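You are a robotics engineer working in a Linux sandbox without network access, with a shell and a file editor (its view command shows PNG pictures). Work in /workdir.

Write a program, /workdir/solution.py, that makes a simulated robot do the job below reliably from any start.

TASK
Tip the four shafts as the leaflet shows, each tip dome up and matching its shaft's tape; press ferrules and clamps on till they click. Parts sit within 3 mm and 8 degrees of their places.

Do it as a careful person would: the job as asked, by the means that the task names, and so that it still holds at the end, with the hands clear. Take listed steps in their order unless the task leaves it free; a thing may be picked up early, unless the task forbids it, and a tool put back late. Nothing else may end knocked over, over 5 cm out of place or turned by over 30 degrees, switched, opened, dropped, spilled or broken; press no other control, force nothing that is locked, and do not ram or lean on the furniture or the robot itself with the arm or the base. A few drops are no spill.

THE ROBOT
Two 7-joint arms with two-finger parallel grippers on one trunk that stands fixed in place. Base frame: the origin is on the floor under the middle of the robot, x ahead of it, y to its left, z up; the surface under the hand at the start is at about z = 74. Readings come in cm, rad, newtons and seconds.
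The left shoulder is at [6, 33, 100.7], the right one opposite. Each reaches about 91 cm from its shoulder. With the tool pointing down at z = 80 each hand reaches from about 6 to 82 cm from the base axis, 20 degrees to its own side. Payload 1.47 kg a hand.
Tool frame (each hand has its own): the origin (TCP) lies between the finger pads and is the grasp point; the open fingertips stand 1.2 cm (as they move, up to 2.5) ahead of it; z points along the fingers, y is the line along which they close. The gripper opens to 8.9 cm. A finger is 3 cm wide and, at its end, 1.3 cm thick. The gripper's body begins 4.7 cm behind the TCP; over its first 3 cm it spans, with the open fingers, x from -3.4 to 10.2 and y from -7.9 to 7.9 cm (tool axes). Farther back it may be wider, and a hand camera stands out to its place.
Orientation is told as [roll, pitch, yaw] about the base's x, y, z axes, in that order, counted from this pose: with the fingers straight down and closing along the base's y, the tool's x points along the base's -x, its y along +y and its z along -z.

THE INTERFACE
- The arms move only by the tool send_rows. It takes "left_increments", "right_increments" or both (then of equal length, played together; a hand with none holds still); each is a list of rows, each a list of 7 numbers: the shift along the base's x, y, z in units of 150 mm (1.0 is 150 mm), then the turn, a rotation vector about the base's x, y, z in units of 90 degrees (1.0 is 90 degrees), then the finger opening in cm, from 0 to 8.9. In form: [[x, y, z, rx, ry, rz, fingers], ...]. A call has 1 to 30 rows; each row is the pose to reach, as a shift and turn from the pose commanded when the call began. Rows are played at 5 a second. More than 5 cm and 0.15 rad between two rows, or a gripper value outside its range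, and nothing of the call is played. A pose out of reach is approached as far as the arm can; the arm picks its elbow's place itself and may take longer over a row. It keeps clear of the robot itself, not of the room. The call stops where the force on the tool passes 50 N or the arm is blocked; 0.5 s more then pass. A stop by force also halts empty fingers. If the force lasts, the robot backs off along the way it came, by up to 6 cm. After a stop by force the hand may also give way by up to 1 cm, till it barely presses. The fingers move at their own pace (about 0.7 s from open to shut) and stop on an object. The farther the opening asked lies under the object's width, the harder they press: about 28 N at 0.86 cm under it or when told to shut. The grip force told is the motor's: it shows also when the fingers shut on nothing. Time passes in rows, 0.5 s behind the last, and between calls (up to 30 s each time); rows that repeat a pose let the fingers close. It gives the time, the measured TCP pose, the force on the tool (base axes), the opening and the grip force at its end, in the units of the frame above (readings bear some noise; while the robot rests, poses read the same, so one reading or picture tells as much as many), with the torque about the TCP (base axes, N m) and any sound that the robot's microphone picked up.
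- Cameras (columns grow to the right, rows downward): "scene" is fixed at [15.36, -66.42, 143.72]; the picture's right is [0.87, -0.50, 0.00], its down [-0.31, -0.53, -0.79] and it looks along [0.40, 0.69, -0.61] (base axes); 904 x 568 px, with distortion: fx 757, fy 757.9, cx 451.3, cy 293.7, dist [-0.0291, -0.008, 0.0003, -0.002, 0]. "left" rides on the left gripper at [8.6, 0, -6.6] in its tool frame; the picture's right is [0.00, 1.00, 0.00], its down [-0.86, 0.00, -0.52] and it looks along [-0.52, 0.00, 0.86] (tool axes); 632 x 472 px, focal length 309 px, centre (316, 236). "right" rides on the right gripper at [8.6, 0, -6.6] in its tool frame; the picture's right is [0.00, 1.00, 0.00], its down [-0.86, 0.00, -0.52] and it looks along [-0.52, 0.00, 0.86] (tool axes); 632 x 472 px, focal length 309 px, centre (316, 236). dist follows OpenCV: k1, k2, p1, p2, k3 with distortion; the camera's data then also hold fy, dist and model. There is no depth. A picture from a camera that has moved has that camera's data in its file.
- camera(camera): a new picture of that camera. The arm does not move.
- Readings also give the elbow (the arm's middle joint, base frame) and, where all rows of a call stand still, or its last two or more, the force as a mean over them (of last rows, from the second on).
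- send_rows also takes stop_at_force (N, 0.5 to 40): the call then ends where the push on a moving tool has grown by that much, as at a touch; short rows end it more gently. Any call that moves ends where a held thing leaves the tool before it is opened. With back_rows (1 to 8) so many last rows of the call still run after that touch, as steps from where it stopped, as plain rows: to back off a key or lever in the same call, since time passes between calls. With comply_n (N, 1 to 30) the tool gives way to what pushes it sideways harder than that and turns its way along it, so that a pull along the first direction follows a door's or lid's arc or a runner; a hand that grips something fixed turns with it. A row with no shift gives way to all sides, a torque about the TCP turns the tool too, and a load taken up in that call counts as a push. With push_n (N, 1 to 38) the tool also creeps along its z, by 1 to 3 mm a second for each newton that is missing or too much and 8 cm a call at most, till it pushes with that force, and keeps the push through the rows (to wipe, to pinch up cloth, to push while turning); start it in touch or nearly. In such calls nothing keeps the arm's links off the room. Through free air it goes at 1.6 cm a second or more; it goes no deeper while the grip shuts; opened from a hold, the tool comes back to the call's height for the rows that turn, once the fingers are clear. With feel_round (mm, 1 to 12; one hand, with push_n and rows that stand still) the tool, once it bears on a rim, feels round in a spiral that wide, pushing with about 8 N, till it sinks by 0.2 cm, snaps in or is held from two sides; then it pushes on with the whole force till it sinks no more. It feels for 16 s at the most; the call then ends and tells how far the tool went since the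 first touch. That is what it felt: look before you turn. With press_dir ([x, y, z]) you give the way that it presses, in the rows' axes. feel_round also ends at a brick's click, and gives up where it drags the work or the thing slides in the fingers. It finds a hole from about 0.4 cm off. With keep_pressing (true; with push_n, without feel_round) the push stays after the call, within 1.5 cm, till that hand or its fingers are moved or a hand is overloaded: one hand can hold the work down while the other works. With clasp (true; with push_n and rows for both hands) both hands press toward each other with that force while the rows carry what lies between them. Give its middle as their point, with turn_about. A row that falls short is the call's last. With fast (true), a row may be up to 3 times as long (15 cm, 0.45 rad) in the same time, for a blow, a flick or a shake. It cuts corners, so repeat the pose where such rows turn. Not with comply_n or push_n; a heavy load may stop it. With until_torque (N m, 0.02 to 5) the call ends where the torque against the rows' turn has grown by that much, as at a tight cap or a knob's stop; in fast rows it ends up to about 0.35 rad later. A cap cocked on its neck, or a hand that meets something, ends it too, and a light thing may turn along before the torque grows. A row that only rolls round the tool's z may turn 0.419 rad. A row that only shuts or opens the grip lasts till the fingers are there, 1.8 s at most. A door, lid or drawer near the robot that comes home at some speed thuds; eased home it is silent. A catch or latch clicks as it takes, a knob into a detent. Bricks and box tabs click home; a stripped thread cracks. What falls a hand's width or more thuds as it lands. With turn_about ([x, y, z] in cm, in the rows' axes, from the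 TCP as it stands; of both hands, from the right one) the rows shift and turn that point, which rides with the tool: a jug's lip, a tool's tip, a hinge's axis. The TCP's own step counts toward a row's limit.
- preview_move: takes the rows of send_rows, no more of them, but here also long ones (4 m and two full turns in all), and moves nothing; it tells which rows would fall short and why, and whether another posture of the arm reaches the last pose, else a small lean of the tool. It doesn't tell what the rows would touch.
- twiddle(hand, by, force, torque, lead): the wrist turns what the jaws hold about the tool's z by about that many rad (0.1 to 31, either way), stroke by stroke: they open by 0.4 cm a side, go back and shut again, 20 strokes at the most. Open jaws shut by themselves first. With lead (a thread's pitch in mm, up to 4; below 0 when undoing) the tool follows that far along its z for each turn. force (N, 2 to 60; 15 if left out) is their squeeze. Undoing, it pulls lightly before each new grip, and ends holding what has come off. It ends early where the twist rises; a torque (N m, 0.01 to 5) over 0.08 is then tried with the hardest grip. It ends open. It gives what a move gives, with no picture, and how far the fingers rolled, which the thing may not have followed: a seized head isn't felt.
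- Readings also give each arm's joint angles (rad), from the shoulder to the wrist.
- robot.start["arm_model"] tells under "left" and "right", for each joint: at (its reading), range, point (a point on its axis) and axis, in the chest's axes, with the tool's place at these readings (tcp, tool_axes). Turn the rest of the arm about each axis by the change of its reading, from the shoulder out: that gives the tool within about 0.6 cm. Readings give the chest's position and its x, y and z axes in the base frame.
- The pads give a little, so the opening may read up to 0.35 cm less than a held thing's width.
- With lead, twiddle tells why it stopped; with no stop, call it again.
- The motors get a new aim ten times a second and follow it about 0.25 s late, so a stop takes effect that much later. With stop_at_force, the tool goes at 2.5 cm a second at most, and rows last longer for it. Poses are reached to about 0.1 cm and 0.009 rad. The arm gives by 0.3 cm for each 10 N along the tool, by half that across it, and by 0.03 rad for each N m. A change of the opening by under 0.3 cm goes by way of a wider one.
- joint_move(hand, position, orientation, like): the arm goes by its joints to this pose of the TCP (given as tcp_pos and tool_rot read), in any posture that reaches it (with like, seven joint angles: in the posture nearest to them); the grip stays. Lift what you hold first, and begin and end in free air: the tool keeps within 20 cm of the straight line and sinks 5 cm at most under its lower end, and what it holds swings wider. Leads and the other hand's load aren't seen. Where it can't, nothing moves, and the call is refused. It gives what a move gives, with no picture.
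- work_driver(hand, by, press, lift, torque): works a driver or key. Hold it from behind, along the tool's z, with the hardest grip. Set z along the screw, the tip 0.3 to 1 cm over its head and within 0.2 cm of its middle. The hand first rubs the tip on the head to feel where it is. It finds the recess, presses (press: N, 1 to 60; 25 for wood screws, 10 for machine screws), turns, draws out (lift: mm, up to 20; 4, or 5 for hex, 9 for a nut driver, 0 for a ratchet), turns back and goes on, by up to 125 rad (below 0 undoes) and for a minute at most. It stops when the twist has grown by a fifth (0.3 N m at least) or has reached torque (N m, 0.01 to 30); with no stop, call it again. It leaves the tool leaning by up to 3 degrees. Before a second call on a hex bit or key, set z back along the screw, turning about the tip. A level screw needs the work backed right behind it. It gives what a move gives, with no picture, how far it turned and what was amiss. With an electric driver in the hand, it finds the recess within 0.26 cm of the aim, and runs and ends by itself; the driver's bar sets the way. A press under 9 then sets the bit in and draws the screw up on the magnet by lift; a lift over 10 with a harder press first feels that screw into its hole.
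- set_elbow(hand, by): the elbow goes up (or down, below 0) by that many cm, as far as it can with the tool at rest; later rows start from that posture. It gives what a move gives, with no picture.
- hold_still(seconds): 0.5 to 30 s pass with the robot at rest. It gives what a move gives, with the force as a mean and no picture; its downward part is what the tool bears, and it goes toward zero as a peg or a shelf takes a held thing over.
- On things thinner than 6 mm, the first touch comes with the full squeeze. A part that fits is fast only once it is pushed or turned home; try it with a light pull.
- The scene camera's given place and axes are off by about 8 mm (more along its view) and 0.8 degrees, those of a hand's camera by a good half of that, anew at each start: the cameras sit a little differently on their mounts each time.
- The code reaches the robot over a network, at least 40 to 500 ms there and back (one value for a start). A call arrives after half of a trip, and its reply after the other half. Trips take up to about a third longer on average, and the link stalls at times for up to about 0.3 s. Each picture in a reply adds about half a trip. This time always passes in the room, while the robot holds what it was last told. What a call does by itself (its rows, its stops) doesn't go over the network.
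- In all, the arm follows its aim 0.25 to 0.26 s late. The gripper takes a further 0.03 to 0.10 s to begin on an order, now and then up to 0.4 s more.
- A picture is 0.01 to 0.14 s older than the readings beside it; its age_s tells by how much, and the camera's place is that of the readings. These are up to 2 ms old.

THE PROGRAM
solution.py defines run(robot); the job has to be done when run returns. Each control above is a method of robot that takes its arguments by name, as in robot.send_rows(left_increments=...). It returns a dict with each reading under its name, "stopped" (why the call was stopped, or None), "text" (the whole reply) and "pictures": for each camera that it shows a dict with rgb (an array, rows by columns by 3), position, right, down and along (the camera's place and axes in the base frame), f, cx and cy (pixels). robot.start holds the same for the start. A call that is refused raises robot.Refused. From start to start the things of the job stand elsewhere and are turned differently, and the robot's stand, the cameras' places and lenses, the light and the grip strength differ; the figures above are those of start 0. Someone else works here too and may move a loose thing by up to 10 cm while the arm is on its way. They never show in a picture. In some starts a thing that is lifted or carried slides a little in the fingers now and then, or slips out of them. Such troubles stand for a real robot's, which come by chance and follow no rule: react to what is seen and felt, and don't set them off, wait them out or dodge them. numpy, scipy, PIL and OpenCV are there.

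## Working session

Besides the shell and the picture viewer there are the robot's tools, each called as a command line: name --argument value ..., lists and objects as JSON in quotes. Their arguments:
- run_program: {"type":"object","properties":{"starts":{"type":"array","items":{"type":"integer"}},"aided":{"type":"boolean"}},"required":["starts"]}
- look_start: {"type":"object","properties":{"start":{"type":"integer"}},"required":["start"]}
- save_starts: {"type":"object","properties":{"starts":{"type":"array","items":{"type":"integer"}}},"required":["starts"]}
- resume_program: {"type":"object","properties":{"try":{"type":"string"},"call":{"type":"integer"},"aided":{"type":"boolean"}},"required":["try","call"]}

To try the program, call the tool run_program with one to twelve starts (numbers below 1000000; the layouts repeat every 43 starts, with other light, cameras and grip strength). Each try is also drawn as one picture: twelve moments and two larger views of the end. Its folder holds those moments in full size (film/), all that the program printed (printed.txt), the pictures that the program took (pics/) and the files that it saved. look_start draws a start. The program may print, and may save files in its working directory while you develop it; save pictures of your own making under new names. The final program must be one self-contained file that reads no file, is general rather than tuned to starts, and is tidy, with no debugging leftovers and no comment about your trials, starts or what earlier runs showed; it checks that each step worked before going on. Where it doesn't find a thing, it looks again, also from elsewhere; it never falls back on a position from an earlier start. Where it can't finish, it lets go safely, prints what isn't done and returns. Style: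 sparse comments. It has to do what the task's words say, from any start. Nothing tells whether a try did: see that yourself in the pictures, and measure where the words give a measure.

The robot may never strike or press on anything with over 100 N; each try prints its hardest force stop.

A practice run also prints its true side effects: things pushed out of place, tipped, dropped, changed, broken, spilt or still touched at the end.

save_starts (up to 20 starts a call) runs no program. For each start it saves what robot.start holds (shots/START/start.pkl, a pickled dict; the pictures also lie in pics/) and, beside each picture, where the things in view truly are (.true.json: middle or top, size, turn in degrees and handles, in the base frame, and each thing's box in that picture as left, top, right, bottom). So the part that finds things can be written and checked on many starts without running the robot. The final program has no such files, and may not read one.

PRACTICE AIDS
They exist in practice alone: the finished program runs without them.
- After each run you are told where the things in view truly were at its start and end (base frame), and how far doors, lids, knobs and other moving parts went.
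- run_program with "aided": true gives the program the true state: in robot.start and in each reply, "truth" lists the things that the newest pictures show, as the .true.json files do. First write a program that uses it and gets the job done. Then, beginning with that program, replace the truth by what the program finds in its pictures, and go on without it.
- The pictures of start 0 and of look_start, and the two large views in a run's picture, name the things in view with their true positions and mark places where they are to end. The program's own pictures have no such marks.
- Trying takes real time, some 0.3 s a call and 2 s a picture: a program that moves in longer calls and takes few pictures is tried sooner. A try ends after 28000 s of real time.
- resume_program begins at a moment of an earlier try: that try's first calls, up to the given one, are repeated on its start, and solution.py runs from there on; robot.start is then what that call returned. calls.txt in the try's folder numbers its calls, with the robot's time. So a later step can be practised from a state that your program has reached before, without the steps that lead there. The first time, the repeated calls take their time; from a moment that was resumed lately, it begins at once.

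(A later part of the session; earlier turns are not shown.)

```bash
cd /workdir; cat src/j_job.py; cat dev/dev.py dev/load.py dev/sub.py
```

```text
SHAFT_SHAPES = (SHAFT, FERRULED_SHAFT, TIPPED_SHAFT, SHAFT_FOOT)
TIP_SEAT = STACK_TOPS[1] + TIP.half


def sight_shafts(view, station, shaft):
    """Where the view shows the foot of a shaft, judged from the whole row."""
    def score(shifts):
        sums = 0
        for k, (foot, stack) in enumerate(zip(station.shafts, station.stacks)):
            contour = SHAFT_SHAPES[stack].contour(view.eye, foot + shifts, UP + 0 * shifts)
            sums = sums + np.array(view.match(contour)) * (2 if k == shaft else 1)
        return sums[0] / (sums[1] + 20) - 0.1 * (shifts ** 2).sum(1)

    shift, value = max((maximise(score, np.zeros(3), [spread] * 3, 12) for spread in (0.08, 0.2)), key=lambda fit: fit[1])
    note("  shafts", shift, round(value, 2))  # DEV
    return station.shafts[shaft] + shift


def sight_load(view, load):
    """The held part in the tool's frame, as the view shows it."""
    def varied(changes):
        return load.centre + changes[:, :3], Rotation.from_rotvec(np.outer(changes[:, 3], [0, 1, 0])).apply(load.axis)

    def score(changes):
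        centres, axes = varied(changes)
        doubt = np.log1p((changes / [0.3, 0.08, 0.1, 0.02]) ** 2).sum(1)
        return shape_score([view], load.shape, view.tcp + centres @ view.tool.T, axes @ view.tool.T, load.kind) - 0.008 * doubt

    fits = [maximise(score, [0, 0, slid, 0], np.array([0.1, 0.05, 0.05, 0.01]) * wide, 12) for slid, wide in ((0, 0.6), (0, 1.5), (0, 4), (0.6, 3))]
    change, value = max(fits, key=lambda fit: fit[1])
    note("  load", load.kind, change * [1, 1, 1, 57], round(value, 2))  # DEV
    (centre,), (axis,) = varied(change[None])
    return Part(load.kind, centre, axis, value)


def shows_tip_in_clamp(view, foot):
    """Whether the clamp's windows show something much darker than the ferrule where the tip belongs."""
    toward = heading(view.eye - foot)
    wall = foot + np.array([0.66 * turn(toward + angle)[:, 0] for angle in range(-55, 56, 5)])
    tip, ferrule = (np.percentile(view.colour(wall[:, None] + np.outer(heights, UP)).min(-1).mean(1), 85) for heights in ((7.9, 8.0, 8.1), (6.9, 7.2, 7.5)))
    note("  window", round(tip, 2), round(ferrule, 2))  # DEV
    return tip < 0.65 * ferrule


class Job(Handler):
    def __init__(self, robot):
        super().__init__(robot)
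        self.carried, self.failures, self.searches, self.given_up = None, [], 0, set()

    def hover(self, shaft, height):
        """Brings the held part's foot to this height over the top of the shaft."""
        hand, load = self.hand, self.hand.grasp.load
        for yaw in self.station.yaw + hand.left * np.array([0, 15, 30, -15, 50, 70]):
            foot = tool_axes(yaw, 0) @ (load.centre - load.shape.half * load.axis)
            if self.try_travel(np.array([*(self.station.top(shaft) + height * UP - foot), yaw, 0])):
                hand.trim()
                return self.check_hold()
        raise Trouble("no way to the shaft")

    def aim(self, shaft, heights):
        """Looks and comes down to each height in turn; returns where the TCP will be when part and shaft meet."""
        hand, station, contacts = self.hand, self.station, []
        for height in heights:
            view = hand.look()
            load = sight_load(view, hand.grasp.load)
            held = load.moved(view.tool, view.tcp)
            view.hide_behind([held.solid()])
            top = sight_shafts(view, station, shaft) + station.top(shaft) - station.shafts[shaft]
            contacts.append(hand.pose[:3] + top - held.centre + held.shape.half * held.axis)
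            note("aim", contacts[-1] - hand.pose[:3], contacts[-1], truth_near(held.centre), held.centre)  # DEV
            contact = np.median(contacts, 0)
            hand.move([[*(contact + height * UP), *hand.pose[3:]]], step=0.5)
            self.check_hold()
        return contact, load

    def fit_ferrule(self, shaft):
        hand = self.hand
        for _ in range(3):
            self.hover(shaft, 1.3)
            self.aim(shaft, [0.5])
            hand.lower(2.0, step=0.2)
            if not hand.snapped:
                hand.press(12, 1, feel_round=4)
            hand.press(12 if hand.snapped else 16)
            if hand.snapped:
                return self.let_go(3)
            self.check_hold()
            hand.shift(3 * UP, step=0.5)
        raise Trouble("the ferrule did not click")

    def tip_is_centred(self, shaft):
        hand, view = self.hand, self.hand.look()
        if hand.grasp:
            view.hide_behind([hand.grasp.load.moved(view.tool, view.tcp).solid()])
        seat = sight_shafts(view, self.station, shaft) + TIP_SEAT * UP
        tip = Part(self.station.tapes[shaft], seat, UP, 0)
        centre, score = sight_part(view, tip, 0.6)
        note("  tip on shaft", centre - seat, round(score, 2), truth_near(seat))  # DEV
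        return score > 0.27 and np.linalg.norm(centre - seat) < 0.27 and has_its_colour([view], tip)

    def fit_tip(self, shaft):
        hand = self.hand
        self.hover(shaft, 1.3)
        _, load = self.aim(shaft, [0.7, 0.4])
        if not hand.lower(1.0, step=0.12, force=3):
            raise Trouble("the tip did not meet the ferrule")
        hand.shift(0.05 * UP, hold=0)
        middle = hand.pose[:3] + hand.axes @ load.centre
        self.let_go(1.0)
        level, yaw = middle[2] + finger_reach(1.4) - 1.1, hand.pose[3]
        # Two pinches at right angles, on tip and ferrule together, centre the one on the other.
        for pinch in (yaw + 90 * hand.left, yaw):
            hand.move([[*middle[:2], level + 2.2, *hand.pose[3:]], [*middle[:2], level + 2.2, pinch, 0]])
            if hand.lower(2.2, step=0.4):
                raise Trouble("the fingers met the tip")
            for width in (0.85, 1.7, 2.8):
                hand.grip(width)
        hand.shift(2.5 * UP, step=1.0)
        if not self.tip_is_centred(shaft):
            raise Trouble("the tip does not sit in the middle")

    def doubt_tip(self, shaft):
        """Counts the shaft's tip as loose again."""
        station = self.station
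        station.stacks[shaft] = 1
        self.parts.append(Part(station.tapes[shaft], station.shafts[shaft] + TIP_SEAT * UP, UP, 0))

    def press_shut(self, level):
        """Presses with the shut fingers on a clamp whose top is at this level."""
        hand = self.hand
        hand.grip(0)
        hand.lower(hand.pose[2] - finger_reach(0) - level + 0.5, step=0.25)
        hand.press(14)
        hand.shift(2.5 * UP, step=1.0)

    def fit_clamp(self, shaft):
        hand = self.hand
        for nudge in (0, 0.1, -0.1, 0):
            self.hover(shaft, 2.4)
            if not self.tip_is_centred(shaft):
                self.doubt_tip(shaft)
                raise Trouble("the tip is not in its place")
            contact, _ = self.aim(shaft, [1.0, 0.6, 0.4])
            if nudge:
                hand.shift(nudge * hand.axes[:, 0])
            hand.lower(2.0, step=0.15, force=3)
            depth = contact[2] - hand.pose[2]
            note("CLAMP first", round(depth, 2))  # DEV
            if depth < 1.3:
                depth = contact[2] - hand.press(8, 5)
                note("CLAMP pressed", round(depth, 2))  # DEV
            if 0.5 < depth < 1.3:
                # The ring is round the tip: set free between the fingers, the clamp finds its own way down.
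                hand.grip(hand.held_width + 0.4)
                hand.trim()
                hand.move([[*hand.pose[:2], self.station.table + STACK_TOPS[3] + 0.9 + finger_reach(2), *hand.pose[3:]]], hold=2)
                hand.grip(hand.held_width - 0.55)
                note("CLAMP freed", hand.opening)  # DEV
                if not self.holds():
                    hand.grasp = None
                    self.press_shut(self.station.table + STACK_TOPS[3])
                    break
            elif depth >= 1.3:
                hand.lower(4.0 - depth, step=0.25, force=5)
                hand.press(12)
                if not hand.snapped:
                    hand.press(18)
                note("CLAMP end", round(contact[2] - hand.pose[2], 2), hand.snapped)  # DEV
                if hand.snapped:
                    self.let_go(3)
                    break
            hand.move([[*hand.pose[:2], contact[2] + 2.4, *hand.pose[3:]]], step=0.3)
        if not hand.snapped:
            raise Trouble("the clamp did not click")

    def check_clamp(self, shaft):
        """Looks from the side whether the tip is still under the clamp; if not, the clamp must come off again."""
        hand, station = self.hand, self.station
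        self.open_to(OPEN)
        for tilt, swing in itertools.product((25, 10), (0, 20, -20, 40)):
            yaw, rise = station.yaw + swing * hand.left, np.radians(47 - tilt)
            pose = camera_pose(station.shafts[shaft] + TIP_SEAT * UP + 15 * turn(yaw) @ [-np.cos(rise), 0, np.sin(rise)], yaw, tilt)
            if self.is_free(pose, self.airspace()) and self.try_travel(pose):
                view = hand.look()
                if shows_tip_in_clamp(view, sight_shafts(view, station, shaft)):
                    return
                self.parts.append(Part("clamp", station.top(shaft) - CLAMP.half * UP, UP, 0))
                station.stacks[shaft] = 1
                raise Trouble("there is no tip under the clamp")

    def fit(self, shaft):
        hand, station = self.hand, self.station
        kind, stack = hand.grasp.part.kind, station.stacks[shaft]
        perch = Part(kind, station.top(shaft) + shape_of(kind).half * UP, UP, 0)
        try:
            (self.fit_ferrule, self.fit_tip, self.fit_clamp)[stack](shaft)
        except Trouble:
            if hand.snapped and hand.grasp:
                self.let_go(3)
            if not self.holds():
                self.parts.append(perch)
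            raise
        station.stacks[shaft] += 1
        if kind == "clamp":
            self.check_clamp(shaft)

    def choose(self, shaft):
        """The part to deal with next for this shaft, or None if none is known."""
        station, perched = self.station, self.perched()
        own = [part for part in perched if station.is_on(shaft, part.centre)]
        if own:
            return max(own, key=lambda part: part.centre[2] + part.shape.half)

        def effort(part):
            failed = sum(np.linalg.norm(place - part.centre) < 1.5 for _, place in self.failures)
            return 20 * (part.lean > 10 and (part.lean < 170 or part.known_way)) + 30 * failed + np.linalg.norm(part.centre - station.top(shaft))

        found = [part for part in self.parts if part.kind == station.needs(shaft)[0] and part not in perched]
        return self.carried if self.carried in found else min(found, key=effort, default=None)

    def search(self):
        """Looks the place over again, more widely each time, and then with the other hand."""
        if self.searches % 3 == 2:
            self.use(self.hands[self.hand is self.hands[0]])
        self.survey(2 * (self.searches % 3))
        self.searches += 1

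    def step(self, shaft):
        """Does the next thing that brings the shaft on."""
        station, part = self.station, self.choose(shaft)
        goal = station.shafts[shaft] + 10 * UP
        if part is None:
            return self.search()

        def fitness(hand):
            failed = sum(other is hand and np.linalg.norm(place - part.centre) < 1.5 for other, place in self.failures)
            return 9 * reaches(hand, part.centre) + 2 * reaches(hand, goal) + (hand is self.hand) - 2.5 * failed

        self.use(max(self.hands, key=fitness))
        if part not in self.parts:
            return None
        if not self.inspect(part):
            self.strangers.append((part.kind, part.centre))
            self.parts.remove(part)
            return None if station.is_on(shaft, part.centre) else self.search()
        self.searches = 0
        if part.lean < 10 or part.lean > 170:
            part.axis = UP * np.sign(part.axis[2])
            for level in station.table + np.array([0, 1, 3, STACK_TOPS[1]]):
                if abs(part.bottom - level) < 0.25 and (part.shape is not TIP or part.lean < 10):
                    part.centre[2] = level + part.shape.half
        if part.lean < 10 and part.kind == station.needs(shaft)[0] and reaches(self.hand, goal):
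            if grasp := self.first_in_reach(self.clear_grasps(part, fitting_grasps(self.hand, part))):
                self.take(grasp)
                return self.fit(shaft)
        if (part.lean > 10 and self.move_part(part, True)) or self.move_part(part, False):
            self.carried = self.parts[-1]
        elif not self.make_room(part):
            self.failures.append((self.hand, part.centre))
            raise Trouble(f"no way to grip the {part.kind}")
        return None

    def recover(self):
        """Gets the hand clear and empty, and looks the place over again."""
        hand = self.hand
        if not self.holds():
            hand.grasp = None
            hand.grip(max(hand.width, hand.opening + 0.8))
        self.rise()
        if hand.grasp:
            self.set_down()
        self.survey()

    def work(self):
        station, troubled = self.station, False
        for stack, shaft in itertools.product(range(3), range(4)):
            for _ in range(30):
                if station.stacks[shaft] > stack or shaft in self.given_up:
                    break
                try:
                    note("=====", stack, shaft, self.hand.reading["t"])  # DEV
                    if troubled:
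                        self.recover()
                        troubled = False
                    self.step(shaft)
                except (Trouble, self.hand.robot.Refused) as trouble:
                    note("TROUBLE", trouble)  # DEV
                    print("Going on after trouble:", trouble)
                    troubled = True
                if self.searches > 8:
                    break
            if station.stacks[shaft] <= stack:
                self.given_up.add(shaft)
                self.searches = 0

    def finish(self):
        """Lets go of anything held and takes the hand away."""
        hand = self.hand
        if self.holds():
            try:
                self.rise()
                self.set_down()
            except Trouble:
                hand.lower(hand.pose[2] - self.station.table, step=0.5)
                self.let_go(3)
        self.park(hand)


def run(robot):
    job = Job(robot)
    try:
        for hand in job.hands:
            job.park(hand)
        job.find_rack()
        job.use(job.hands[int(job.station.middle[1] > 2)])
        job.work()
    except (Trouble, robot.Refused) as trouble:
        print("Stopped:", trouble)
    try:
        job.finish()
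    except (Trouble, robot.Refused) as trouble:
        print("The hand could not be parked:", trouble)
    if not job.station or not job.station.tapes:
        print("Not done: no shaft was tipped.")
    elif job.station.wanted():
        for shaft, tape in enumerate(job.station.tapes):
            if needs := job.station.needs(shaft):
                print(f"Not done: the shaft with the {tape} tape lacks its", ", ".join(kind + " tip" * (kind == tape) for kind in needs))
    else:
        print("All four shafts are tipped and clamped.")
import atexit, pickle, re, time
np.set_printoptions(suppress=True, precision=2, linewidth=250)
LOG = open("log.txt", "w")
KEPT = []


def note(*things):
    print(*[round(float(t), 2) if isinstance(t, (float, np.floating)) else t for t in things], file=LOG, flush=True)


def brief(text):
    return [re.sub(r"; the commanded.*|stopped in|\(\w+ hand\)|the force on the tool changed by as much as was ", "", line)[:150] for line in text.split("\n")
            if line.startswith(("heard", "stopped")) or "went since" in line or "out of reach" in line]


def keep(hand, reply):
    picture = dict(reply["pictures"][hand.side])
    picture.pop("rgb")
    truth = reply.get("truth")
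    load = hand.grasp and (hand.grasp.load.kind, hand.grasp.load.centre, hand.grasp.load.axis)
    KEPT.append(dict(side=hand.side, pic=picture, mount=hand.mount.copy(), gains=hand.gains, opening=hand.opening, pose=hand.pose.copy(), load=load,
                     truth=truth["things"] if isinstance(truth, dict) else truth, t=hand.reading["t"]))
    note(f"    [pic {len(KEPT) - 1}]", hand.pose, hand.reading[hand.side + "_joint angles"])
    with open("kept.pkl", "ab") as file:
        pickle.dump(KEPT[-1], file)


def truth_near(point):
    things = [t for t in KEPT[-1]["truth"] or [] if t["name"].endswith(("cue tip", "ferrule", "tip clamp"))]
    if not things:
        return ""
    t = min(things, key=lambda t: np.linalg.norm(np.array(t["centre"]) - point))
    return f"<{t['name'].split()[0]} {t['centre']} {t['tilt']}>"
import glob,pickle,json,numpy as np,cv2,time,sys
np.set_printoptions(suppress=True,precision=2,linewidth=200)
for f in sorted(glob.glob('/workdir/src/*.py')): exec(compile(open(f).read(),f,'exec'))
class FH:
    def __init__(s,side='right',w=8.9,mount=None,gains=None):
        s.side=side; s.mount=np.zeros(6) if mount is None else mount; s.gains=np.ones(3) if gains is None else gains; s.reading={side+'_width':w}
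def save(im,f='/tmp/a.png'):
    if im.dtype!=np.uint8: im=(np.clip(im,0,1)*255).astype(np.uint8)
    cv2.imwrite(f,im[...,::-1] if im.ndim==3 else im)
def grid(ims,cols):
    ims=list(ims)
    while len(ims)%cols: ims.append(0*ims[0])
    return np.vstack([np.hstack(ims[i:i+cols]) for i in range(0,len(ims),cols)])
def dataset(d):
    D=pickle.load(open(d+'/data.pkl','rb'))
    for e in D['data']: e['pic']['rgb']=cv2.imdecode(e['pic']['rgb'],1); e['pic']['opening']=8.9
    return D
SETS={int(d.split('start')[1]):d for d in sorted(glob.glob('/workdir/runs/009_*')+glob.glob('/workdir/runs/010_*'))}
def true_rack(D):
    O=D['rack'][1]; return np.array([round((O[0]-4.3)/5)*5+4.3,round(O[1]/5)*5,74])
def things(e): return e['truth']['things'] if isinstance(e['truth'],dict) else e['truth']
def prepared(s):
    D=dataset(SETS[s]); O=true_rack(D); h=FH()
    try: h.mount=pickle.load(open(f'/tmp/mm{s}.pkl','rb'))
    except OSError: fit_mount(h,[e['pic'] for e in D['data'][:9]]); pickle.dump(h.mount,open(f'/tmp/mm{s}.pkl','wb'))
    bp=np.array([[u,v,1] for u in np.arange(-16.5,-7,.5) for v in np.arange(-10,10,.5)])+O
    vs=[View(e['pic'],h) for e in D['data'] if e['name']=='survey']
    h.gains=np.array([.73,.66,.52])/np.median(np.vstack([v.colour(bp)[v.sees(bp)>.99] for v in vs]),0)
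    for e in D['data']: e['v']=View(e['pic'],h)
    D['O']=O; D['survey']=[e['v'] for e in D['data'] if e['name']=='survey']; D['over']=[e['v'] for e in D['data'] if e['name']=='over']
    D['cloud']=align(D['survey'])[0]
    T={}
    for e in D['data'][:9]:
        for t in things(e):
            if t['name'].endswith(('cue tip','ferrule','tip clamp')): T[(t['name'],tuple(t['centre']))]=t
    D['parts']=list(T.values())
    for t in D['parts']: t['kind']=t['name'].split()[0] if 'cue' in t['name'] else t['name'].split()[-1]; t['close']=[e['v'] for e in D['data'] if e['name']==('close',t['name'],tuple(t['centre']))]
    return D
def draw(v,shape,c,a=UP,size=200,R=None,label='',extra=()):
    P,T,o=shape.contour(v.eye,np.array([c],float),unit(np.array([a],float))); P,T,o=P[0],T[0],o[0]; ok=np.linalg.norm(T,axis=1)>1e-6
    u=v.project(P[ok]); t=unit(v.project(P[ok]+.01*T[ok])-u); n=t[:,::-1]*[1,-1]*o[ok][:,None]
    m=(u.min(0)+u.max(0))/2; r=R or (u.max(0)-u.min(0)).max()/2*1.35+3; k=size/2/r
    im=cv2.warpAffine((np.clip(v.rgb,0,1)**.8*255).astype(np.uint8),np.array([[k,0,size/2-k*m[0]],[0,k,size/2-k*m[1]]]),(size,size),flags=cv2.INTER_CUBIC)
    for q,d in zip((u-m)*k+size/2,n):
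        cv2.line(im,tuple(np.round(q).astype(int)),tuple(np.round(q+4*d).astype(int)),(0,255,255))
    cv2.putText(im,label,(2,12),0,.42,(255,255,0)); return im
def note(*a): pass
def run_pics(d):
    K=[]; f=open(d+'/kept.pkl','rb')
    while True:
        try: K.append(pickle.load(f))
        except EOFError: break
    files=[x for x in sorted(glob.glob(d+'/pics/*.png'),key=lambda x:int(x.split('/')[-1].split('_')[0])) if not x.split('/')[-1].startswith('000_')]
    assert len(files)>=len(K),(len(files),len(K))
    for k,x in zip(K,files): k['file']=x
    return K
def view_of(k):
    return View(dict(k['pic'],rgb=cv2.imread(k['file'])[...,::-1],opening=k['opening']),FH(mount=k['mount'],gains=k['gains']))
def crop(v,point,r=70,size=300,label='',contours=(),dy=0):
    m=v.project(np.array(point))+[0,dy]; k=size/2/r
    im=cv2.warpAffine((np.clip(v.rgb,0,1)**.7*255).astype(np.uint8),np.array([[k,0,size/2-k*m[0]],[0,k,size/2-k*m[1]]]),(size,size),flags=cv2.INTER_CUBIC)
    for shape,c,a in contours:
        P,T,o=shape.contour(v.eye,np.array([c],float),unit(np.array([a],float))); ok=np.linalg.norm(T[0],axis=1)>1e-6
        for q,s in zip((v.project(P[0][ok])-m)*k+size/2,v.sees(P[0][ok])): cv2.circle(im,tuple(np.round(q).astype(int)),1,(0,255,255) if s>.5 else (255,0,255),-1)
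    cv2.putText(im,label,(2,12),0,.42,(255,255,0)); return im
def sub(f,a,b):
    f='/workdir/src/'+[x for x in __import__('os').listdir('/workdir/src') if x.startswith(f)][0]
    s=open(f).read(); assert s.count(a)==1,(f,s.count(a),a); open(f,'w').write(s.replace(a,b))
def cut(f,a,b,new):
    "replaces from the start of a up to the start of b"
    f='/workdir/src/'+[x for x in __import__('os').listdir('/workdir/src') if x.startswith(f)][0]
    s=open(f).read(); assert s.count(a)==1,(f,a); i=s.index(a); j=s.index(b,i+1) if b else len(s); open(f,'w').write(s[:i]+new+s[j:])
```

```bash
cd /workdir; ls runs | tail -20; grep -v '^    \[pic' runs/015_start4/log.txt | cut -c1-220 | sed -n 1,170p
```

```text
010_start11
010_start13
010_start14
010_start15
010_start19
010_start2
010_start23
010_start28
010_start3
010_start7
010_start8
011_start29
012_start29
013_start29
013_start3
014_start3
015_start27
015_start3
015_start4
015_start8
ready right [ 0.09 -0.21  0.46 -0.03  0.03 -0.06] [0.97 0.95 0.95] 8 [54.29 -0.09 74.  ] 0.48 [41.25 -0.06 74.   -0.07]
stock ['black', 'green', 'brown', 'blue'] 11.0 [41.24 -0.05 74.   -0.08] 0 missing [] 
   green [42.19  4.33 75.26] 2 0.63 
   ferrule [32.48 13.64 74.82] 1 0.66 
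   ferrule [ 35.2  -15.02  74.86] 1 0.65 
   blue [50.14  5.53 74.19] 176 0.59 
   ferrule [ 43.02 -15.21  74.86] 0 0.63 
   ferrule [41.96 -2.42 75.84] 179 0.61 
   clamp [47.88 -3.59 77.03] 180 0.50 
   clamp [31.95  8.42 76.18] 2 0.48 
   clamp [40.77 14.43 76.21] 2 0.48 
   clamp [ 31.79 -13.81  76.23] 1 0.47 
   brown [45.63 14.98 74.13] 4 0.47 
   black [45.92 11.96 74.14] 0 0.47 
   ferrule [ 48.88 -19.63  76.63] 103 0.59? 
   black [ 37.85 -20.59  74.81] 83 0.49? 
   ferrule [ 49.28 -18.91  77.84] 114 0.54? 
   black [57.96 18.61 74.44] 104 0.47? 
   black [50.28 18.5  74.52] 105 0.47? 
   ferrule [ 51.17 -18.92  77.65] 88 0.50? 
   ferrule [ 37.16 -19.45  74.84] 94 0.50? 
   black [57.68 19.65 74.5 ] 81 0.44?
===== 0 0 48.8
  top votes ferrule [ 0.   -0.01 -1.  ] [-5.29]
inspect 3 ferrule [ 43.03 -15.12  74.88] [-0.    0.01  1.  ] 0 0.58 True <white [43.0, -15.2, 74.9] 0>
  colour ferrule 0.59
plan 0.05 [ 43.03 -15.12  77.34 -80.     0.  ] [0.   0.   2.41] 2.78
  intruder 0.0
hover [-0.07  0.08  0.  ] 0.49 [-0.11  0.2   0.01] <white [43.0, -15.2, 74.9] 0>
  grip 1.3 16.8 [ 0.  -0.3 -0.3] -0.03
  load ferrule [ 0.04 -0.    0.02  0.07] 0.32
  shafts [-0.    0.05 -0.02] 0.4
aim [ 0.08  0.24 -1.28] [ 54.36 -10.39  84.47] <white [54.2, -10.7, 83.4] 0> [ 54.2  -10.78  83.29]
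  rows {'stop_at_force': 4} 121.8 [ 54.37 -10.34  84.54] [ 0.5  0.  -0.6] [' row 5 : asked']
  rows {'push_n': 12, 'feel_round': 4} 126.7 [ 54.51 -10.49  83.02] [ 0.2 -0.2  0. ] ['the right tool went since the first touch: [-0.03, -0.31, -1.39]', 'heard: snap', ' row 2 : it sank and bears again, or is held from 
  rows {'push_n': 12} 128.1 [ 54.5  -10.54  83.  ] [-3.5 -3.1 11.6] []
===== 0 1 132.3
  top votes ferrule [ 0.01  0.   -1.  ] [-5.03]
inspect 3 ferrule [41.96 -2.49 75.86] [-0.01 -0.    1.  ] 0 0.5 True <white [42.0, -2.4, 75.9] 0>
  colour ferrule 0.29
plan 0.05 [  41.96   -2.49   78.34 -180.      0.  ] [0.   0.   2.41] 2.78
  intruder 0.0
hover [ 0.22 -0.01  0.  ] 0.31 [-0.03 -0.12 -0.25] <white [42.0, -2.4, 75.9] 0>
  grip 1.31 22.2 [-0.3 -0.2  0.4] 0.14
  load ferrule [-0.23 -0.01  0.04 -0.15] 0.32
  shafts [0.02 0.13 0.01] 0.41
aim [-0.05  0.18 -1.32] [54.24 -3.44 84.45] <white [54.5, -3.7, 83.3] 0> [54.34 -3.65 83.36]
  rows {'stop_at_force': 4} 175.1 [54.31 -3.38 84.68] [0.2 0.3 0.1] [' row 4 : asked']
  rows {'push_n': 12, 'feel_round': 4} 181.0 [53.99 -3.45 83.24] [ 1.1 -0.6  0. ] ['the right tool went since the first touch: [-0.34, -0.16, -1.37]', 'heard: snap', ' row 2 : it sank and bears again, or is held from two
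  rows {'push_n': 12} 182.4 [53.98 -3.44 83.22] [-3.5 -5.  12.8] []
===== 0 2 186.5
  preview [33.57 13.64 83.95  0.   10.  ] right hand would fall short: row 2, 3 (row 2: joint 1 at its end (1 is at the shoulder); short by 1.2 cm and 0.0 rad; another posture of the arm reaches the last pose)
  preview [ 32.98  12.77  82.65 -60.    20.  ] right hand would fall short: row 3, 4 (row 3: joint 1 at its end (1 is at the shoulder); short by 7.5 cm and 0.314 rad; another posture of the arm reaches the last pose)
  preview [ 33.53  13.35  83.95 -15.    10.  ] right hand would fall short: row 2, 3 (row 2: joint 1 at its end (1 is at the shoulder); short by 2.5 cm and 0.035 rad; another posture of the arm reaches the last pose)
  preview [ 32.74  12.67  82.65 -75.    20.  ] right hand would fall short: row 3, 4 (row 3: joint 1 at its end (1 is at the shoulder); short by 8.2 cm and 0.401 rad; another posture of the arm reaches the last pose)
  preview [ 33.43  13.09  83.95 -30.    10.  ] right hand would fall short: row 2, 3 (row 2: joint 1 at its end (1 is at the shoulder); short by 3.5 cm and 0.07 rad; another posture of the arm reaches the last pose)
  preview [ 32.48  12.64  82.65 -90.    20.  ] right hand would fall short: row 3, 4 (row 3: joint 1 at its end (1 is at the shoulder); short by 8.9 cm and 0.541 rad; another posture of the arm reaches the last pose)
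stock ['black', 'green', 'brown', 'blue'] 11.0 [41.27 -0.06 74.   -0.05] 0 missing [] 
   green [42.23  4.31 75.38] 178 0.63 
   blue [50.14  5.51 74.31] 4 0.59 
   ferrule [ 35.28 -14.93  74.95] 178 0.63 
   clamp [47.9  -3.54 77.22] 0 0.51 
   clamp [32.01  8.31 76.23] 1 0.49 
   clamp [40.58 14.48 76.19] 174 0.49 
   clamp [ 31.86 -13.73  76.24] 1 0.47 
   brown [45.65 14.91 74.27] 3 0.48 
   black [45.94 11.9  74.26] 1 0.47 
   ferrule [ 49.12 -18.89  77.71] 100 0.59 
   black [50.28 18.42 74.64] 74 0.51? 
   ferrule [ 51.18 -18.84  77.7 ] 89 0.54? 
   black [ 37.85 -20.51  74.78] 94 0.48? 
   black [57.98 18.52 74.55] 76 0.47? 
   ferrule [32.54 13.57 74.89] 178 0.67? 
   black [54.51 23.49 74.48] 83 0.45? 
   ferrule [ 37.24 -19.38  74.78] 87 0.46? 
   ferrule [ 42.9  -19.34  74.97] 74 0.43?
===== 0 2 212.3
  top votes ferrule [-0.01  0.    1.  ] [4.88]
inspect 3 ferrule [ 35.23 -15.    74.97] [-0.01  0.    1.  ] 1 0.6 True <white [35.2, -15.0, 74.9] 0>
  colour ferrule 0.62
plan 0.74 [ 35.23 -15.    77.34   0.     0.  ] [0.   0.   2.41] 2.78
  intruder 0.0
hover [-0.02  0.    0.  ] 0.34 [-0.12  0.03  0.02] <white [35.2, -15.0, 74.9] 0>
  grip 1.26 16.9 [0.2 0.  0.6] -0.07
  load ferrule [0.06 0.03 0.02 0.49] 0.33
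  shafts [-0.01 -0.01 -0.19] 0.4
aim [ 0.24 -0.08 -1.37] [54.54  3.32 84.37] <white [54.1, 3.5, 83.4] 0> [54.05  3.48 83.21]
  rows {'stop_at_force': 4} 284.8 [54.4   3.38 83.03] [-0.3  0.9  0.2] ['heard: snap', ' row 10 : asked']
  rows {'push_n': 12} 286.2 [54.41  3.39 83.02] [-3.1 -3.3 12.9] []
===== 0 3 290.2
  top votes ferrule [-0.01 -1.   -0.07] [-3.02]
inspect 3 ferrule [ 49.17 -19.32  77.6 ] [0.01 1.   0.07] 86 0.5 True <white [54.3, -10.5, 80.8] 0>
  colour ferrule 0.69
plan move True 1.83 [ 49.18 -18.22  79.78 -90.71  15.  ] [-0.5   0.    2.39] gap 0.09 -71.95 [  42.16   -1.31   77.79 -135.    -56.95] [43.39 -0.08 75.94] [0. 0. 1.]
  intruder 0.0
hover [-0.1  -0.27  0.  ] 0.23 [-0.05  0.   -0.11] <white [54.3, -10.5, 80.8] 0>
TROUBLE the part is not where it was
===== 0 3 314.8
stock ['black', 'green', 'brown', 'blue'] 11.0 [41.26 -0.08 74.   -0.06] 0 missing [] 
   green [42.21  4.32 75.29] 1 0.63 
   blue [50.16  5.52 74.24] 176 0.59 
   clamp [47.92 -3.56 77.2 ] 0 0.50 
   clamp [31.93  8.44 76.24] 3 0.49 
   clamp [40.58 14.51 76.27] 6 0.49 
   clamp [ 31.78 -13.77  76.25] 2 0.46 
   brown [45.66 14.97 74.16] 176 0.48 
   black [45.95 11.94 74.17] 179 0.47 
   ferrule [ 49.2  -18.94  77.77] 79 0.58 
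   black [50.28 18.48 74.58] 73 0.50? 
   brown [51.57 -3.96 75.78] 69 0.34? 
   black [58.02 18.6  74.42] 75 0.48? 
   ferrule [ 51.21 -18.93  77.65] 88 0.53? 
   ferrule [32.48 13.62 74.83] 1 0.67? 
   black [54.62 23.59 74.45] 85 0.46? 
   black [ 37.63 -20.59  74.77] 138 0.45? 
   ferrule [ 37.17 -19.27  74.68] 94 0.46? 
   ferrule [ 43.35 -19.62  74.68] 97 0.41?
  top votes ferrule [0.01 1.   0.  ] [5.11]
inspect 3 ferrule [ 49.1  -18.87  77.53] [0.01 1.   0.  ] 90 0.41 True <white [54.3, -10.5, 80.8] 0>
  top votes ferrule [0.98 0.11 0.17] [-6.    4.98]
inspect 4 ferrule [ 49.29 -19.06  77.67] [-0.98 -0.11 -0.17] 100 0.4 True <white [54.3, -10.5, 80.8] 0>
  top votes ferrule [0.99 0.06 0.12] [-6.    5.42]
inspect 5 ferrule [ 49.3  -19.09  77.66] [-0.99 -0.06 -0.12] 97 0.41 True <white [54.3, -10.5, 80.8] 0>
stock ['black', 'green', 'brown', 'blue'] 11.0 [41.27 -0.05 74.   -0.12] 0 missing [] 
   green [42.2   4.33 75.22] 0 0.62 
   blue [50.15  5.53 74.14] 4 0.58 
   clamp [47.89 -3.57 77.14] 0 0.50 
   clamp [31.9   8.44 76.08] 2 0.50 
   clamp [40.58 14.56 76.23] 6 0.49 
   clamp [ 31.65 -13.91  76.14] 176 0.46 
   brown [45.65 15.   74.09] 177 0.47 
   black [45.94 11.97 74.07] 180 0.47 
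   ferrule [32.49 13.67 74.81] 179 0.67 
   black [50.25 18.46 74.59] 98 0.49? 
   black [ 37.79 -20.6   74.8 ] 86 0.48? 
   black [58.19 18.62 74.18] 103 0.48? 
   ferrule [ 51.17 -18.89  77.71] 93 0.51? 
   black [54.53 23.57 74.53] 89 0.43? 
   ferrule [ 37.16 -19.29  74.83] 83 0.46? 
   ferrule [ 42.86 -19.43  74.89] 74 0.44? 
   ferrule [ 49.18 -18.91  77.81] 79 0.58?
===== 0 3 424.9
  preview [ 32.49  12.67  82.64 -90.    20.  ] right hand would fall short: row 2, 3 (row 2: joint 1 at its end (1 is at the shoulder); short by 2.7 cm and 0.262 rad; another posture of the arm reaches the last pose)
  preview [ 32.75  12.7   82.64 -75.    20.  ] right hand would fall short: row 2, 3 (row 2: joint 1 at its end (1 is at the shoulder); short by 2.6 cm and 0.297 rad; another posture of the arm reaches the last pose)
  preview [  32.23   12.7    82.64 -105.     20.  ] right hand would fall short: row 2, 3 (row 2: joint 1 at its end (1 is at the shoulder); short by 2.8 cm and 0.297 rad; another posture of the arm reaches the last pose
  preview [ 32.99  12.8   82.64 -60.    20.  ] right hand would fall short: row 2, 3 (row 2: joint 1 at its end (1 is at the shoulder); short by 2.5 cm and 0.332 rad; another posture of the arm reaches the last pose)
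  preview [  31.99   12.8    82.64 -120.     20.  ] right hand would fall short: row 2, 3 (row 2: joint 1 at its end (1 is at the shoulder); short by 2.8 cm and 0.349 rad; another posture of the arm reaches the last pose
  preview [ 32.49  12.57  83.93 -90.    10.  ] right hand would fall short: row 2, 3 (row 2: joint 1 at its end (1 is at the shoulder); short by 1.7 cm and 0.122 rad; another posture of the arm reaches the last pose)
  preview [  50.42   18.67   91.46 -120.     -6.6 ] right hand would fall short: row 2, 3 (row 2: joint 1 at its end (1 is at the shoulder); short by 5.2 cm and 0.175 rad; another posture of the arm reaches the last pose
  preview [  47.98   21.75   91.01 -150.    -10.01] right hand would fall short: row 3, 4 (row 3: joint 1 at its end (1 is at the shoulder); short by 7.0 cm and 0.367 rad; another posture of the arm reaches the last pose
  preview [ 51.77  15.2   90.83 -90.   -11.42] right hand would fall short: row 2, 3 (row 2: joint 1 at its end (1 is at the shoulder); short by 1.5 cm and 0.017 rad; another posture of the arm reaches the last pose)
  preview [  48.12   16.     90.99 -120.    -10.15] right hand would fall short: row 2, 3 (row 2: joint 1 at its end (1 is at the shoulder); short by 1.5 cm and 0.052 rad; another posture of the arm reaches the last pose
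  preview [  45.85   18.91   90.59 -150.    -13.39] right hand would fall short: row 3, 4 (row 3: joint 1 at its end (1 is at the shoulder); short by 3.6 cm and 0.209 rad; another posture of the arm reaches the last pose
  preview [ 38.32  17.91  91.18 -90.    -8.63] right hand would fall short: row 2, 3 (row 2: joint 1 at its end (1 is at the shoulder); short by 3.5 cm and 0.035 rad; another posture of the arm reaches the last pose)
  preview [  34.93   19.55   90.54 -120.    -13.79] right hand would fall short: row 2, 3 (row 2: joint 1 at its end (1 is at the shoulder); short by 3.5 cm and 0.122 rad; another posture of the arm reaches the last pose
  preview [ 42.09  18.89  91.21 -60.    -8.4 ] right hand would fall short: row 2, 3 (row 2: joint 1 at its end (1 is at the shoulder); short by 5.4 cm and 0.297 rad; another posture of the arm reaches the last pose)
  preview [  33.62   22.71   89.61 -150.    -22.48] right hand would fall short: row 3, 4 (row 3: joint 1 at its end (1 is at the shoulder); short by 7.1 cm and 0.384 rad; another posture of the arm reaches the last pose
stock ['black', 'green', 'brown', 'blue'] 11.0 [41.3  -0.01 74.   -0.07] 0 missing [] 
   green [42.22  4.38 75.3 ] 179 0.62 
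   blue [50.16  5.56 74.24] 178 0.56 
   clamp [31.98  8.42 76.21] 1 0.50 
   clamp [47.91 -3.46 77.22] 2 0.50 
   clamp [40.81 14.47 76.29] 2 0.49 
   clamp [ 31.72 -13.68  76.18] 4 0.47 
   brown [45.63 14.99 74.21] 177 0.46 
   black [54.16 24.34 75.31] 15 0.59 
   ferrule [ 51.19 -18.95  77.41] 92 0.62 
   black [45.93 11.96 74.24] 0 0.43? 
   black [50.19 19.18 75.35] 174 0.55? 
   black [58.75 19.45 74.54] 176 0.53? 
```

```bash
cd /workdir; grep -v '^    \[pic' runs/015_start4/log.txt | grep -v '^   [a-z]' | sed 's/right hand would fall short//; s/left hand would fall short//; s/(1 is at the shoulder)//' | cut -c1-190 | sed -n 85,260p
```

```text
stock ['black', 'green', 'brown', 'blue'] 11.0 [41.3  -0.01 74.   -0.07] 0 missing [] 
===== 0 3 477.7
  top votes ferrule [-1.    0.02  0.1 ] [-6.   -2.82]
inspect 3 ferrule [ 50.99 -18.93  77.7 ] [ 1.   -0.02 -0.1 ] 96 0.44 True <white [54.3, -10.5, 80.8] 0>
  top votes ferrule [-1.    0.02  0.09] [-6.   -3.19]
inspect 4 ferrule [ 50.99 -18.91  77.71] [ 1.   -0.02 -0.09] 95 0.44 True <white [54.3, -10.5, 80.8] 0>
  top votes ferrule [-1.   -0.02  0.02] [4.01 6.  ]
inspect 5 ferrule [ 49.49 -18.9   77.67] [-1.   -0.02  0.02] 89 0.45 True <white [54.3, -10.5, 80.8] 0>
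ready left [ 0.2   0.04  0.17 -0.2  -0.31  0.58] [1.04 0.97 0.96] 8 [54.29 -0.09 74.  ] 0.48 [41.33  0.1  74.   -0.14]
stock ['black', 'green', 'brown', 'blue'] 11.0 [41.33  0.1  74.   -0.14] 5 missing [] 
stock ['black', 'green', 'brown', 'blue'] 11.0 [41.38  0.08 74.   -0.04] 4 missing [] 
===== 0 3 623.8
  top votes ferrule [0.07 0.91 0.42] [4.83]
inspect 3 ferrule [ 36.83 -19.77  75.07] [0.07 0.91 0.42] 65 0.45 True <orange [31.8, -13.8, 76.3] 0>
stock ['black', 'green', 'brown', 'blue'] 11.0 [41.36  0.09 74.   -0.16] 9 missing [] 
===== 0 3 689.2
  top votes ferrule [ 0.    0.01 -1.  ] [-5.3]
inspect 3 ferrule [32.59 13.71 75.  ] [-0.   -0.01  1.  ] 0 0.68 True <white [32.5, 13.7, 74.9] 0>
  colour ferrule 0.65
plan 0.06 [32.59 13.71 77.34 80.    0.  ] [0.   0.   2.41] 2.78
  intruder 0.0
hover [ 0.03 -0.11  0.  ] 0.48 [ 0.15 -0.12  0.01] <white [32.5, 13.7, 74.9] 0>
  grip 1.26 27.8 [-0.3  0.4  0.3] -0.02
  load ferrule [-0.02  0.02  0.04  0.76] 0.33
  shafts [ 0.21  0.15 -0.07] 0.45
aim [ 0.14  0.11 -1.46] [54.42 10.49 84.3 ] <white [54.2, 10.4, 83.5] 0> [54.39 10.45 83.43]
  rows {'stop_at_force': 4} 763.5 [54.43 10.61 83.11] [-0.9 -0.1 -1.3] ['heard: snap', ' row 10 : asked']
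  rows {'push_n': 12} 764.9 [54.45 10.59 83.1 ] [-7.3  4.4 12.5] []
===== 1 0 769.2
  top votes black [-0.01  0.   -1.  ] [-5.68]
inspect 3 black [46.02 12.02 74.36] [ 0.01 -0.    1.  ] 0 0.45 True <black [45.9, 12.0, 74.4] 0>
  colour black 1.0
plan 2.41 [46.02 13.12 76.75 90.    0.  ] [1.1  0.   2.41] 2.15
  intruder 0.0
hover [-0.06 -0.01  0.  ] 0.42 [ 0.17 -0.01  0.01] <black [45.9, 12.0, 74.4] 0>
  grip 1.3 16.9 [ 0.5 -0.9 -0.2] 0.03
  preview [ 55.38 -10.59  85.8   -0.06   0.  ] : row 3, 4 (row 3: joint 1 at its end ; short by 3.2 cm and 0.209 rad; another posture of the arm reaches the last pose)
  preview [ 55.34 -10.31  85.8   14.94   0.  ] : row 3, 4 (row 3: joint 1 at its end ; short by 2.7 cm and 0.14 rad; another posture of the arm reaches the last pose)
  preview [ 55.23 -10.04  85.8   29.94   0.  ] : row 3, 4 (row 3: joint 1 at its end ; short by 2.5 cm and 0.105 rad; another posture of the arm reaches the last pose)
  preview [ 55.34 -10.88  85.8  -15.06   0.  ] : row 3, 4 (row 3: joint 1 at its end ; short by 3.4 cm and 0.244 rad; another posture of the arm reaches the last pose)
  preview [54.99 -9.75 85.8  49.94  0.  ] : row 2, 3 (row 2: joint 1 at its end ; short by 2.4 cm and 0.07 rad; another posture of the arm reaches the last pose)
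  preview [54.66 -9.56 85.8  69.94  0.  ] : row 2, 3 (row 2: joint 1 at its end ; short by 2.0 cm and 0.035 rad; another posture of the arm reaches the last pose)
TROUBLE no way to the shaft
===== 1 0 806.1
  rows {'stop_at_force': 4} 816.8 [42.97  0.83 77.75] [0.3 1.1 0.3] [' row 9 : asked']
  set down True [ 0.01 -0.01  0.    0.    0.  ]
stock ['black', 'green', 'brown', 'blue'] 11.0 [41.32  0.1  74.   -0.15] 0 missing [] 
  top votes black [ 0.01 -0.    1.  ] [4.5]
inspect 3 black [43.43 -0.14 75.38] [ 0.01 -0.    1.  ] 0 0.63 True <black [43.3, -0.2, 75.4] 0>
  colour black 1.0
plan 0.25 [43.43 -0.14 77.75  0.    0.  ] [0.   0.   2.41] 2.85
  intruder 0.0
hover [0.07 0.02 0.  ] 0.47 [ 0.28 -0.04 -0.05] <black [43.3, -0.2, 75.4] 0>
  grip 1.32 19.4 [-0.3 -0.2 -0.6] -0.04
  preview [ 54.28 -10.59  85.8   -0.06   0.  ] : row 2, 3 (row 2: joint 1 at its end ; short by 2.8 cm and 0.0 rad; another posture of the arm reaches the last pose)
  preview [ 54.28 -10.59  85.8   14.94   0.  ] : row 2, 3 (row 2: joint 1 at its end ; short by 2.8 cm and 0.052 rad; another posture of the arm reaches the last pose)
  preview [ 54.28 -10.59  85.8   29.94   0.  ] : row 2, 3 (row 2: joint 1 at its end ; short by 2.8 cm and 0.105 rad; another posture of the arm reaches the last pose)
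  preview [ 54.28 -10.59  85.8  -15.06   0.  ] : row 2, 3 (row 2: joint 1 at its end ; short by 2.8 cm and 0.052 rad; another posture of the arm reaches the last pose)
  preview [ 54.28 -10.59  85.8   49.94   0.  ] : row 2, 3 (row 2: joint 1 at its end ; short by 2.9 cm and 0.157 rad; another posture of the arm reaches the last pose)
  preview [ 54.28 -10.59  85.8   69.94   0.  ] : row 3, 4 (row 3: joint 1 at its end ; short by 2.8 cm and 0.227 rad; another posture of the arm reaches the last pose)
TROUBLE no way to the shaft
===== 1 0 906.9
  rows {'stop_at_force': 4} 916.4 [43.43 -0.21 77.71] [ 0.1 -0.4  0.1] [' row 9 : asked']
  set down True [-0.    0.01 -0.04  0.    0.  ]
stock ['black', 'green', 'brown', 'blue'] 11.0 [41.31  0.07 74.   -0.16] 3 missing [] 
  top votes black [-0.01  0.01  1.  ] [3.19]
inspect 3 black [43.82 -0.   75.39] [-0.01  0.01  1.  ] 1 0.63 True <black [43.7, 0.0, 75.4] 0>
  colour black 1.0
plan 0.21 [43.82 -0.   77.75 90.    0.  ] [0.   0.   2.41] 2.85
  intruder 0.0
hover [-0.   -0.01  0.  ] 0.53 [ 0.17 -0.06  0.09] <black [43.7, 0.0, 75.4] 0>
  grip 1.33 19.7 [-0.2 -0.1 -0.7] 0.13
  preview [ 54.28 -10.59  85.8   -0.06   0.  ] : row 3, 4 (row 3: joint 1 at its end ; short by 2.7 cm and 0.297 rad; another posture of the arm reaches the last pose)
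  preview [ 54.28 -10.59  85.8   14.94   0.  ] : row 3, 4 (row 3: joint 1 at its end ; short by 2.8 cm and 0.244 rad; another posture of the arm reaches the last pose)
  preview [ 54.28 -10.59  85.8   29.94   0.  ] : row 3, 4 (row 3: joint 1 at its end ; short by 2.8 cm and 0.209 rad; another posture of the arm reaches the last pose)
  preview [ 54.28 -10.59  85.8  -15.06   0.  ] : row 3, 4 (row 3: joint 1 at its end ; short by 2.7 cm and 0.332 rad; another posture of the arm reaches the last pose)
  preview [ 54.28 -10.59  85.8   49.94   0.  ] : row 2, 3 (row 2: joint 1 at its end ; short by 2.8 cm and 0.14 rad; another posture of the arm reaches the last pose)
  preview [ 54.28 -10.59  85.8   69.94   0.  ] : row 2, 3 (row 2: joint 1 at its end ; short by 2.8 cm and 0.07 rad; another posture of the arm reaches the last pose)
TROUBLE no way to the shaft
===== 1 0 1010.1
  rows {'stop_at_force': 4} 1019.6 [43.53 -0.06 77.77] [-0.4  0.1 -0.1] [' row 8 : asked']
  set down True [ 0.01 -0.01  0.02  0.    0.  ]
stock ['black', 'green', 'brown', 'blue'] 11.0 [41.32  0.06 74.   -0.14] 5 missing [] 
  top votes black [ 0.02  0.01 -1.  ] [-3.66]
inspect 3 black [43.58 -0.09 75.43] [-0.02 -0.01  1.  ] 1 0.63 True <black [43.4, -0.2, 75.4] 0>
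  colour black 1.0
plan 0.27 [ 43.58  -0.09  77.75 140.     0.  ] [0.   0.   2.41] 2.85
  intruder 0.0
hover [-0.18  0.01  0.  ] 0.46 [ 0.09  0.09 -0.05] <black [43.4, -0.2, 75.4] 0>
  grip 1.33 20.5 [0.6 0.  0.2] -0.01
  preview [ 54.28 -10.59  85.8   -0.06   0.  ] : row 4, 5 (row 4: joint 1 at its end ; short by 2.9 cm and 0.454 rad; another posture of the arm reaches the last pose)
  preview [ 54.28 -10.59  85.8   14.94   0.  ] : row 4, 5 (row 4: joint 1 at its end ; short by 2.7 cm and 0.401 rad; another posture of the arm reaches the last pose)
  preview [ 54.28 -10.59  85.8   29.94   0.  ] : row 3, 4 (row 3: joint 1 at its end ; short by 2.8 cm and 0.367 rad; another posture of the arm reaches the last pose)
  preview [ 54.28 -10.59  85.8  -15.06   0.  ] : row 4, 5 (row 4: joint 1 at its end ; short by 2.6 cm and 0.454 rad; another posture of the arm reaches the last pose)
  preview [ 54.28 -10.59  85.8   49.94   0.  ] : row 3, 4 (row 3: joint 1 at its end ; short by 2.8 cm and 0.297 rad; another posture of the arm reaches the last pose)
  preview [ 54.28 -10.59  85.8   69.94   0.  ] : row 3, 4 (row 3: joint 1 at its end ; short by 2.9 cm and 0.227 rad; another posture of the arm reaches the last pose)
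TROUBLE no way to the shaft
===== 1 0 1110.2
  rows {'stop_at_force': 4} 1121.1 [43.41 -0.06 77.58] [-1.1 -0.2 -0.2] [' row 8 : asked']
  set down True [-0.    0.01 -0.17  0.    0.  ]
stock ['black', 'green', 'brown', 'blue'] 11.0 [41.38  0.08 74.   -0.17] 3 missing [] 
  top votes black [-0.01 -0.01  1.  ] [2.41]
inspect 3 black [43.48 -0.05 75.42] [-0.01 -0.01  1.  ] 1 0.63 True <black [43.4, -0.2, 75.4] 0>
  colour black 1.0
plan 0.27 [43.48 -0.05 77.75  0.    0.  ] [0.   0.   2.41] 2.85
  intruder 0.0
hover [-0.09 -0.02  0.  ] 0.45 [ 0.11  0.07 -0.09] <black [43.4, -0.2, 75.4] 0>
  grip 1.35 20.1 [-0.7 -0.4 -0.8] 0.03
  preview [ 54.28 -10.59  85.8   -0.06   0.  ] : row 2, 3 (row 2: joint 1 at its end ; short by 2.8 cm and 0.0 rad; another posture of the arm reaches the last pose)
  preview [ 54.28 -10.59  85.8   14.94   0.  ] : row 2, 3 (row 2: joint 1 at its end ; short by 2.8 cm and 0.052 rad; another posture of the arm reaches the last pose)
  preview [ 54.28 -10.59  85.8   29.94   0.  ] : row 2, 3 (row 2: joint 1 at its end ; short by 2.8 cm and 0.105 rad; another posture of the arm reaches the last pose)
  preview [ 54.28 -10.59  85.8  -15.06   0.  ] : row 2, 3 (row 2: joint 1 at its end ; short by 2.8 cm and 0.052 rad; another posture of the arm reaches the last pose)
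  preview [ 54.28 -10.59  85.8   49.94   0.  ] : row 2, 3 (row 2: joint 1 at its end ; short by 2.9 cm and 0.157 rad; another posture of the arm reaches the last pose)
  preview [ 54.28 -10.59  85.8   69.94   0.  ] : row 3, 4 (row 3: joint 1 at its end ; short by 2.8 cm and 0.227 rad; another posture of the arm reaches the last pose)
TROUBLE no way to the shaft
===== 1 0 1210.5
  rows {'stop_at_force': 4} 1221.1 [35.29 14.39 76.73] [ 0.4  0.1 -0.4] [' row 7 : asked']
  set down True [ 0.01 -0.01 -0.02  0.    0.  ]
stock ['black', 'green', 'brown', 'blue'] 11.0 [41.3   0.08 74.   -0.19] 4 missing [] 
  top votes black [-0.01 -0.01 -1.  ] [-5.79]
inspect 3 black [35.42 14.38 74.32] [0.01 0.01 1.  ] 1 0.5 True <black [35.3, 14.3, 74.4] 0>
  colour black 1.0
plan 0.03 [35.42 14.38 76.75  0.    0.  ] [0.   0.   2.41] 2.85
  intruder 0.0
hover [-0.1   0.06  0.  ] 0.34 [ 0.03  0.11 -0.03] <black [35.3, 14.3, 74.4] 0>
  grip 1.33 19.9 [-0.1 -0.2 -0.4] -0.15
  load black [-0.17 -0.01  0.01  0.13] 0.38
  shafts [ 0.16  0.2  -0.1 ] 0.47
aim [ 0.07  0.06 -1.29] [ 54.32 -10.54  84.49] <black [54.2, -10.6, 83.5] 0> [ 54.38 -10.45  83.27]
  load black [-0.2  -0.01  0.03  0.22] 0.4
  shafts [ 0.15  0.07 -0.08] 0.46
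aim [-0.11  0.03 -0.71] [ 54.21 -10.52  84.47] <black [54.4, -10.5, 82.9] 0> [ 54.54 -10.55  82.73]
  rows {'stop_at_force': 3} 1329.5 [ 54.35 -10.47  84.46] [-0.1  0.8  0.1] [' row 8 : asked']
  shafts [ 0.14  0.23 -0.08] 0.45
  tip on shaft [-0.02 -0.    0.  ] 0.49 <black [54.3, -10.5, 82.1] 0>
  colour black 1.0
===== 1 1 1354.6
  top votes green [ 0.01 -0.   -1.  ] [1.62]
inspect 3 green [42.36  4.36 75.47] [ 0.01 -0.   -1.  ] 179 0.59 True <green [42.2, 4.3, 75.4] 180>
  colour green 1.0
plan move True 1.53 [ 41.42   3.41  77.74 225.   -60.  ] [-1.3  0.   2.3] gap 0.07 75.0 [ 37.16  14.33  76.8  180.    15.  ] [35.31 14.33 74.67] [-1.  0. -0.]
  intruder 0.0
hover [-0.14 -0.08  0.  ] 0.53 [ 0.03 -0.11  0.1 ] <green [42.2, 4.3, 75.4] 180>
  grip 1.27 23.4 [-0.8  0.1  0.3] -0.09
  rows {'stop_at_force': 4} 1397.5 [37.18 14.24 76.75] [-0.5  1.1 -0.1] [' row 7 : asked']
  set down True [ 0.   -0.01 -0.05  0.    0.  ]
===== 1 1 1401.8
  preview [ 36.25  13.78  83.8  -30.    10.  ] : row 3, 4 (row 3: joint 1, 7 at its end ; short by 0.2 cm and 0.244 rad; another posture of the arm reaches the last pose)
  top votes green [-0.47  0.03 -0.88] [-11.66]
inspect 3 green [35.66 14.37 74.73] [ 0.47 -0.03  0.88] 28 0.52 True <green [35.6, 14.3, 74.7] 90>
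  colour green 1.0
plan move True 0.2 [ 35.74  14.36  76.98  -3.68 -15.  ] [-0.5  0.   2.2] gap 0.07 12.78 [34.89 14.33 76.72  0.   -2.22] [35.31 14.33 74.34] [0. 0. 1.]
  intruder 0.0
hover [0.   0.14 0.  ] 0.36 [-0.01  0.17  0.07] <green [35.6, 14.3, 74.7] 90>
  grip 1.32 21.1 [-0.5  0.6 -0.8] 0.03
  rows {'stop_at_force': 4} 1441.9 [34.9  14.41 76.83] [0.1 0.4 0.4] [' row 7 : asked']
  set down True [-0.03  0.    0.11  0.    0.  ]
===== 1 1 1446.5
  top votes green [ 0.56 -0.   -0.83] [-14.39]
inspect 3 green [35.58 14.46 74.7 ] [-0.56  0.    0.83] 34 0.51 True <green [35.3, 14.4, 74.7] 90>
  colour green 1.0
plan move True 0.17 [ 35.39  14.46  76.97 179.95 -20.  ] [-0.6  0.   2.2] gap 0.07 18.97 [ 36.77  14.33  76.71 180.    -1.03] [36.21 14.33 74.34] [0. 0. 1.]
  intruder 0.0
hover [-0.1   0.02  0.  ] 0.48 [0.09 0.16 0.07] <green [35.3, 14.4, 74.7] 90>
  grip 1.33 20.5 [0.8 0.4 0.2] 0.05
  rows {'stop_at_force': 4} 1490.0 [36.75 14.31 76.97] [0.3 0.1 0.2] [' row 6 : asked']
  set down True [-0.    0.02  0.26  0.    0.  ]
===== 1 1 1494.8
  top votes green [-0.46  0.23  0.86] [26.22]
inspect 3 green [36.44 14.54 74.62] [-0.46  0.23  0.86] 31 0.48 True <green [36.2, 14.4, 74.7] 90>
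  colour green 1.0
plan move True 0.53 [ 35.82  14.86  77.02 152.94 -45.  ] [-1.2  0.   2.2] gap 0.22 16.05 [ 43.4   -0.08  78.01   0.   -28.95] [43.39 -0.08 75.34] [0. 0. 1.]
  intruder 0.0
hover [ 0.05 -0.07  0.  ] 0.34 [-0.03  0.12  0.09] <green [36.2, 14.4, 74.7] 90>
  grip 1.5 16.7 [-0.2  0.  -0.3] 0.02
  rows {'stop_at_force': 4} 1547.3 [43.48 -0.1  77.91] [-0.9  0.7  0.3] [' row 9 : asked']
```

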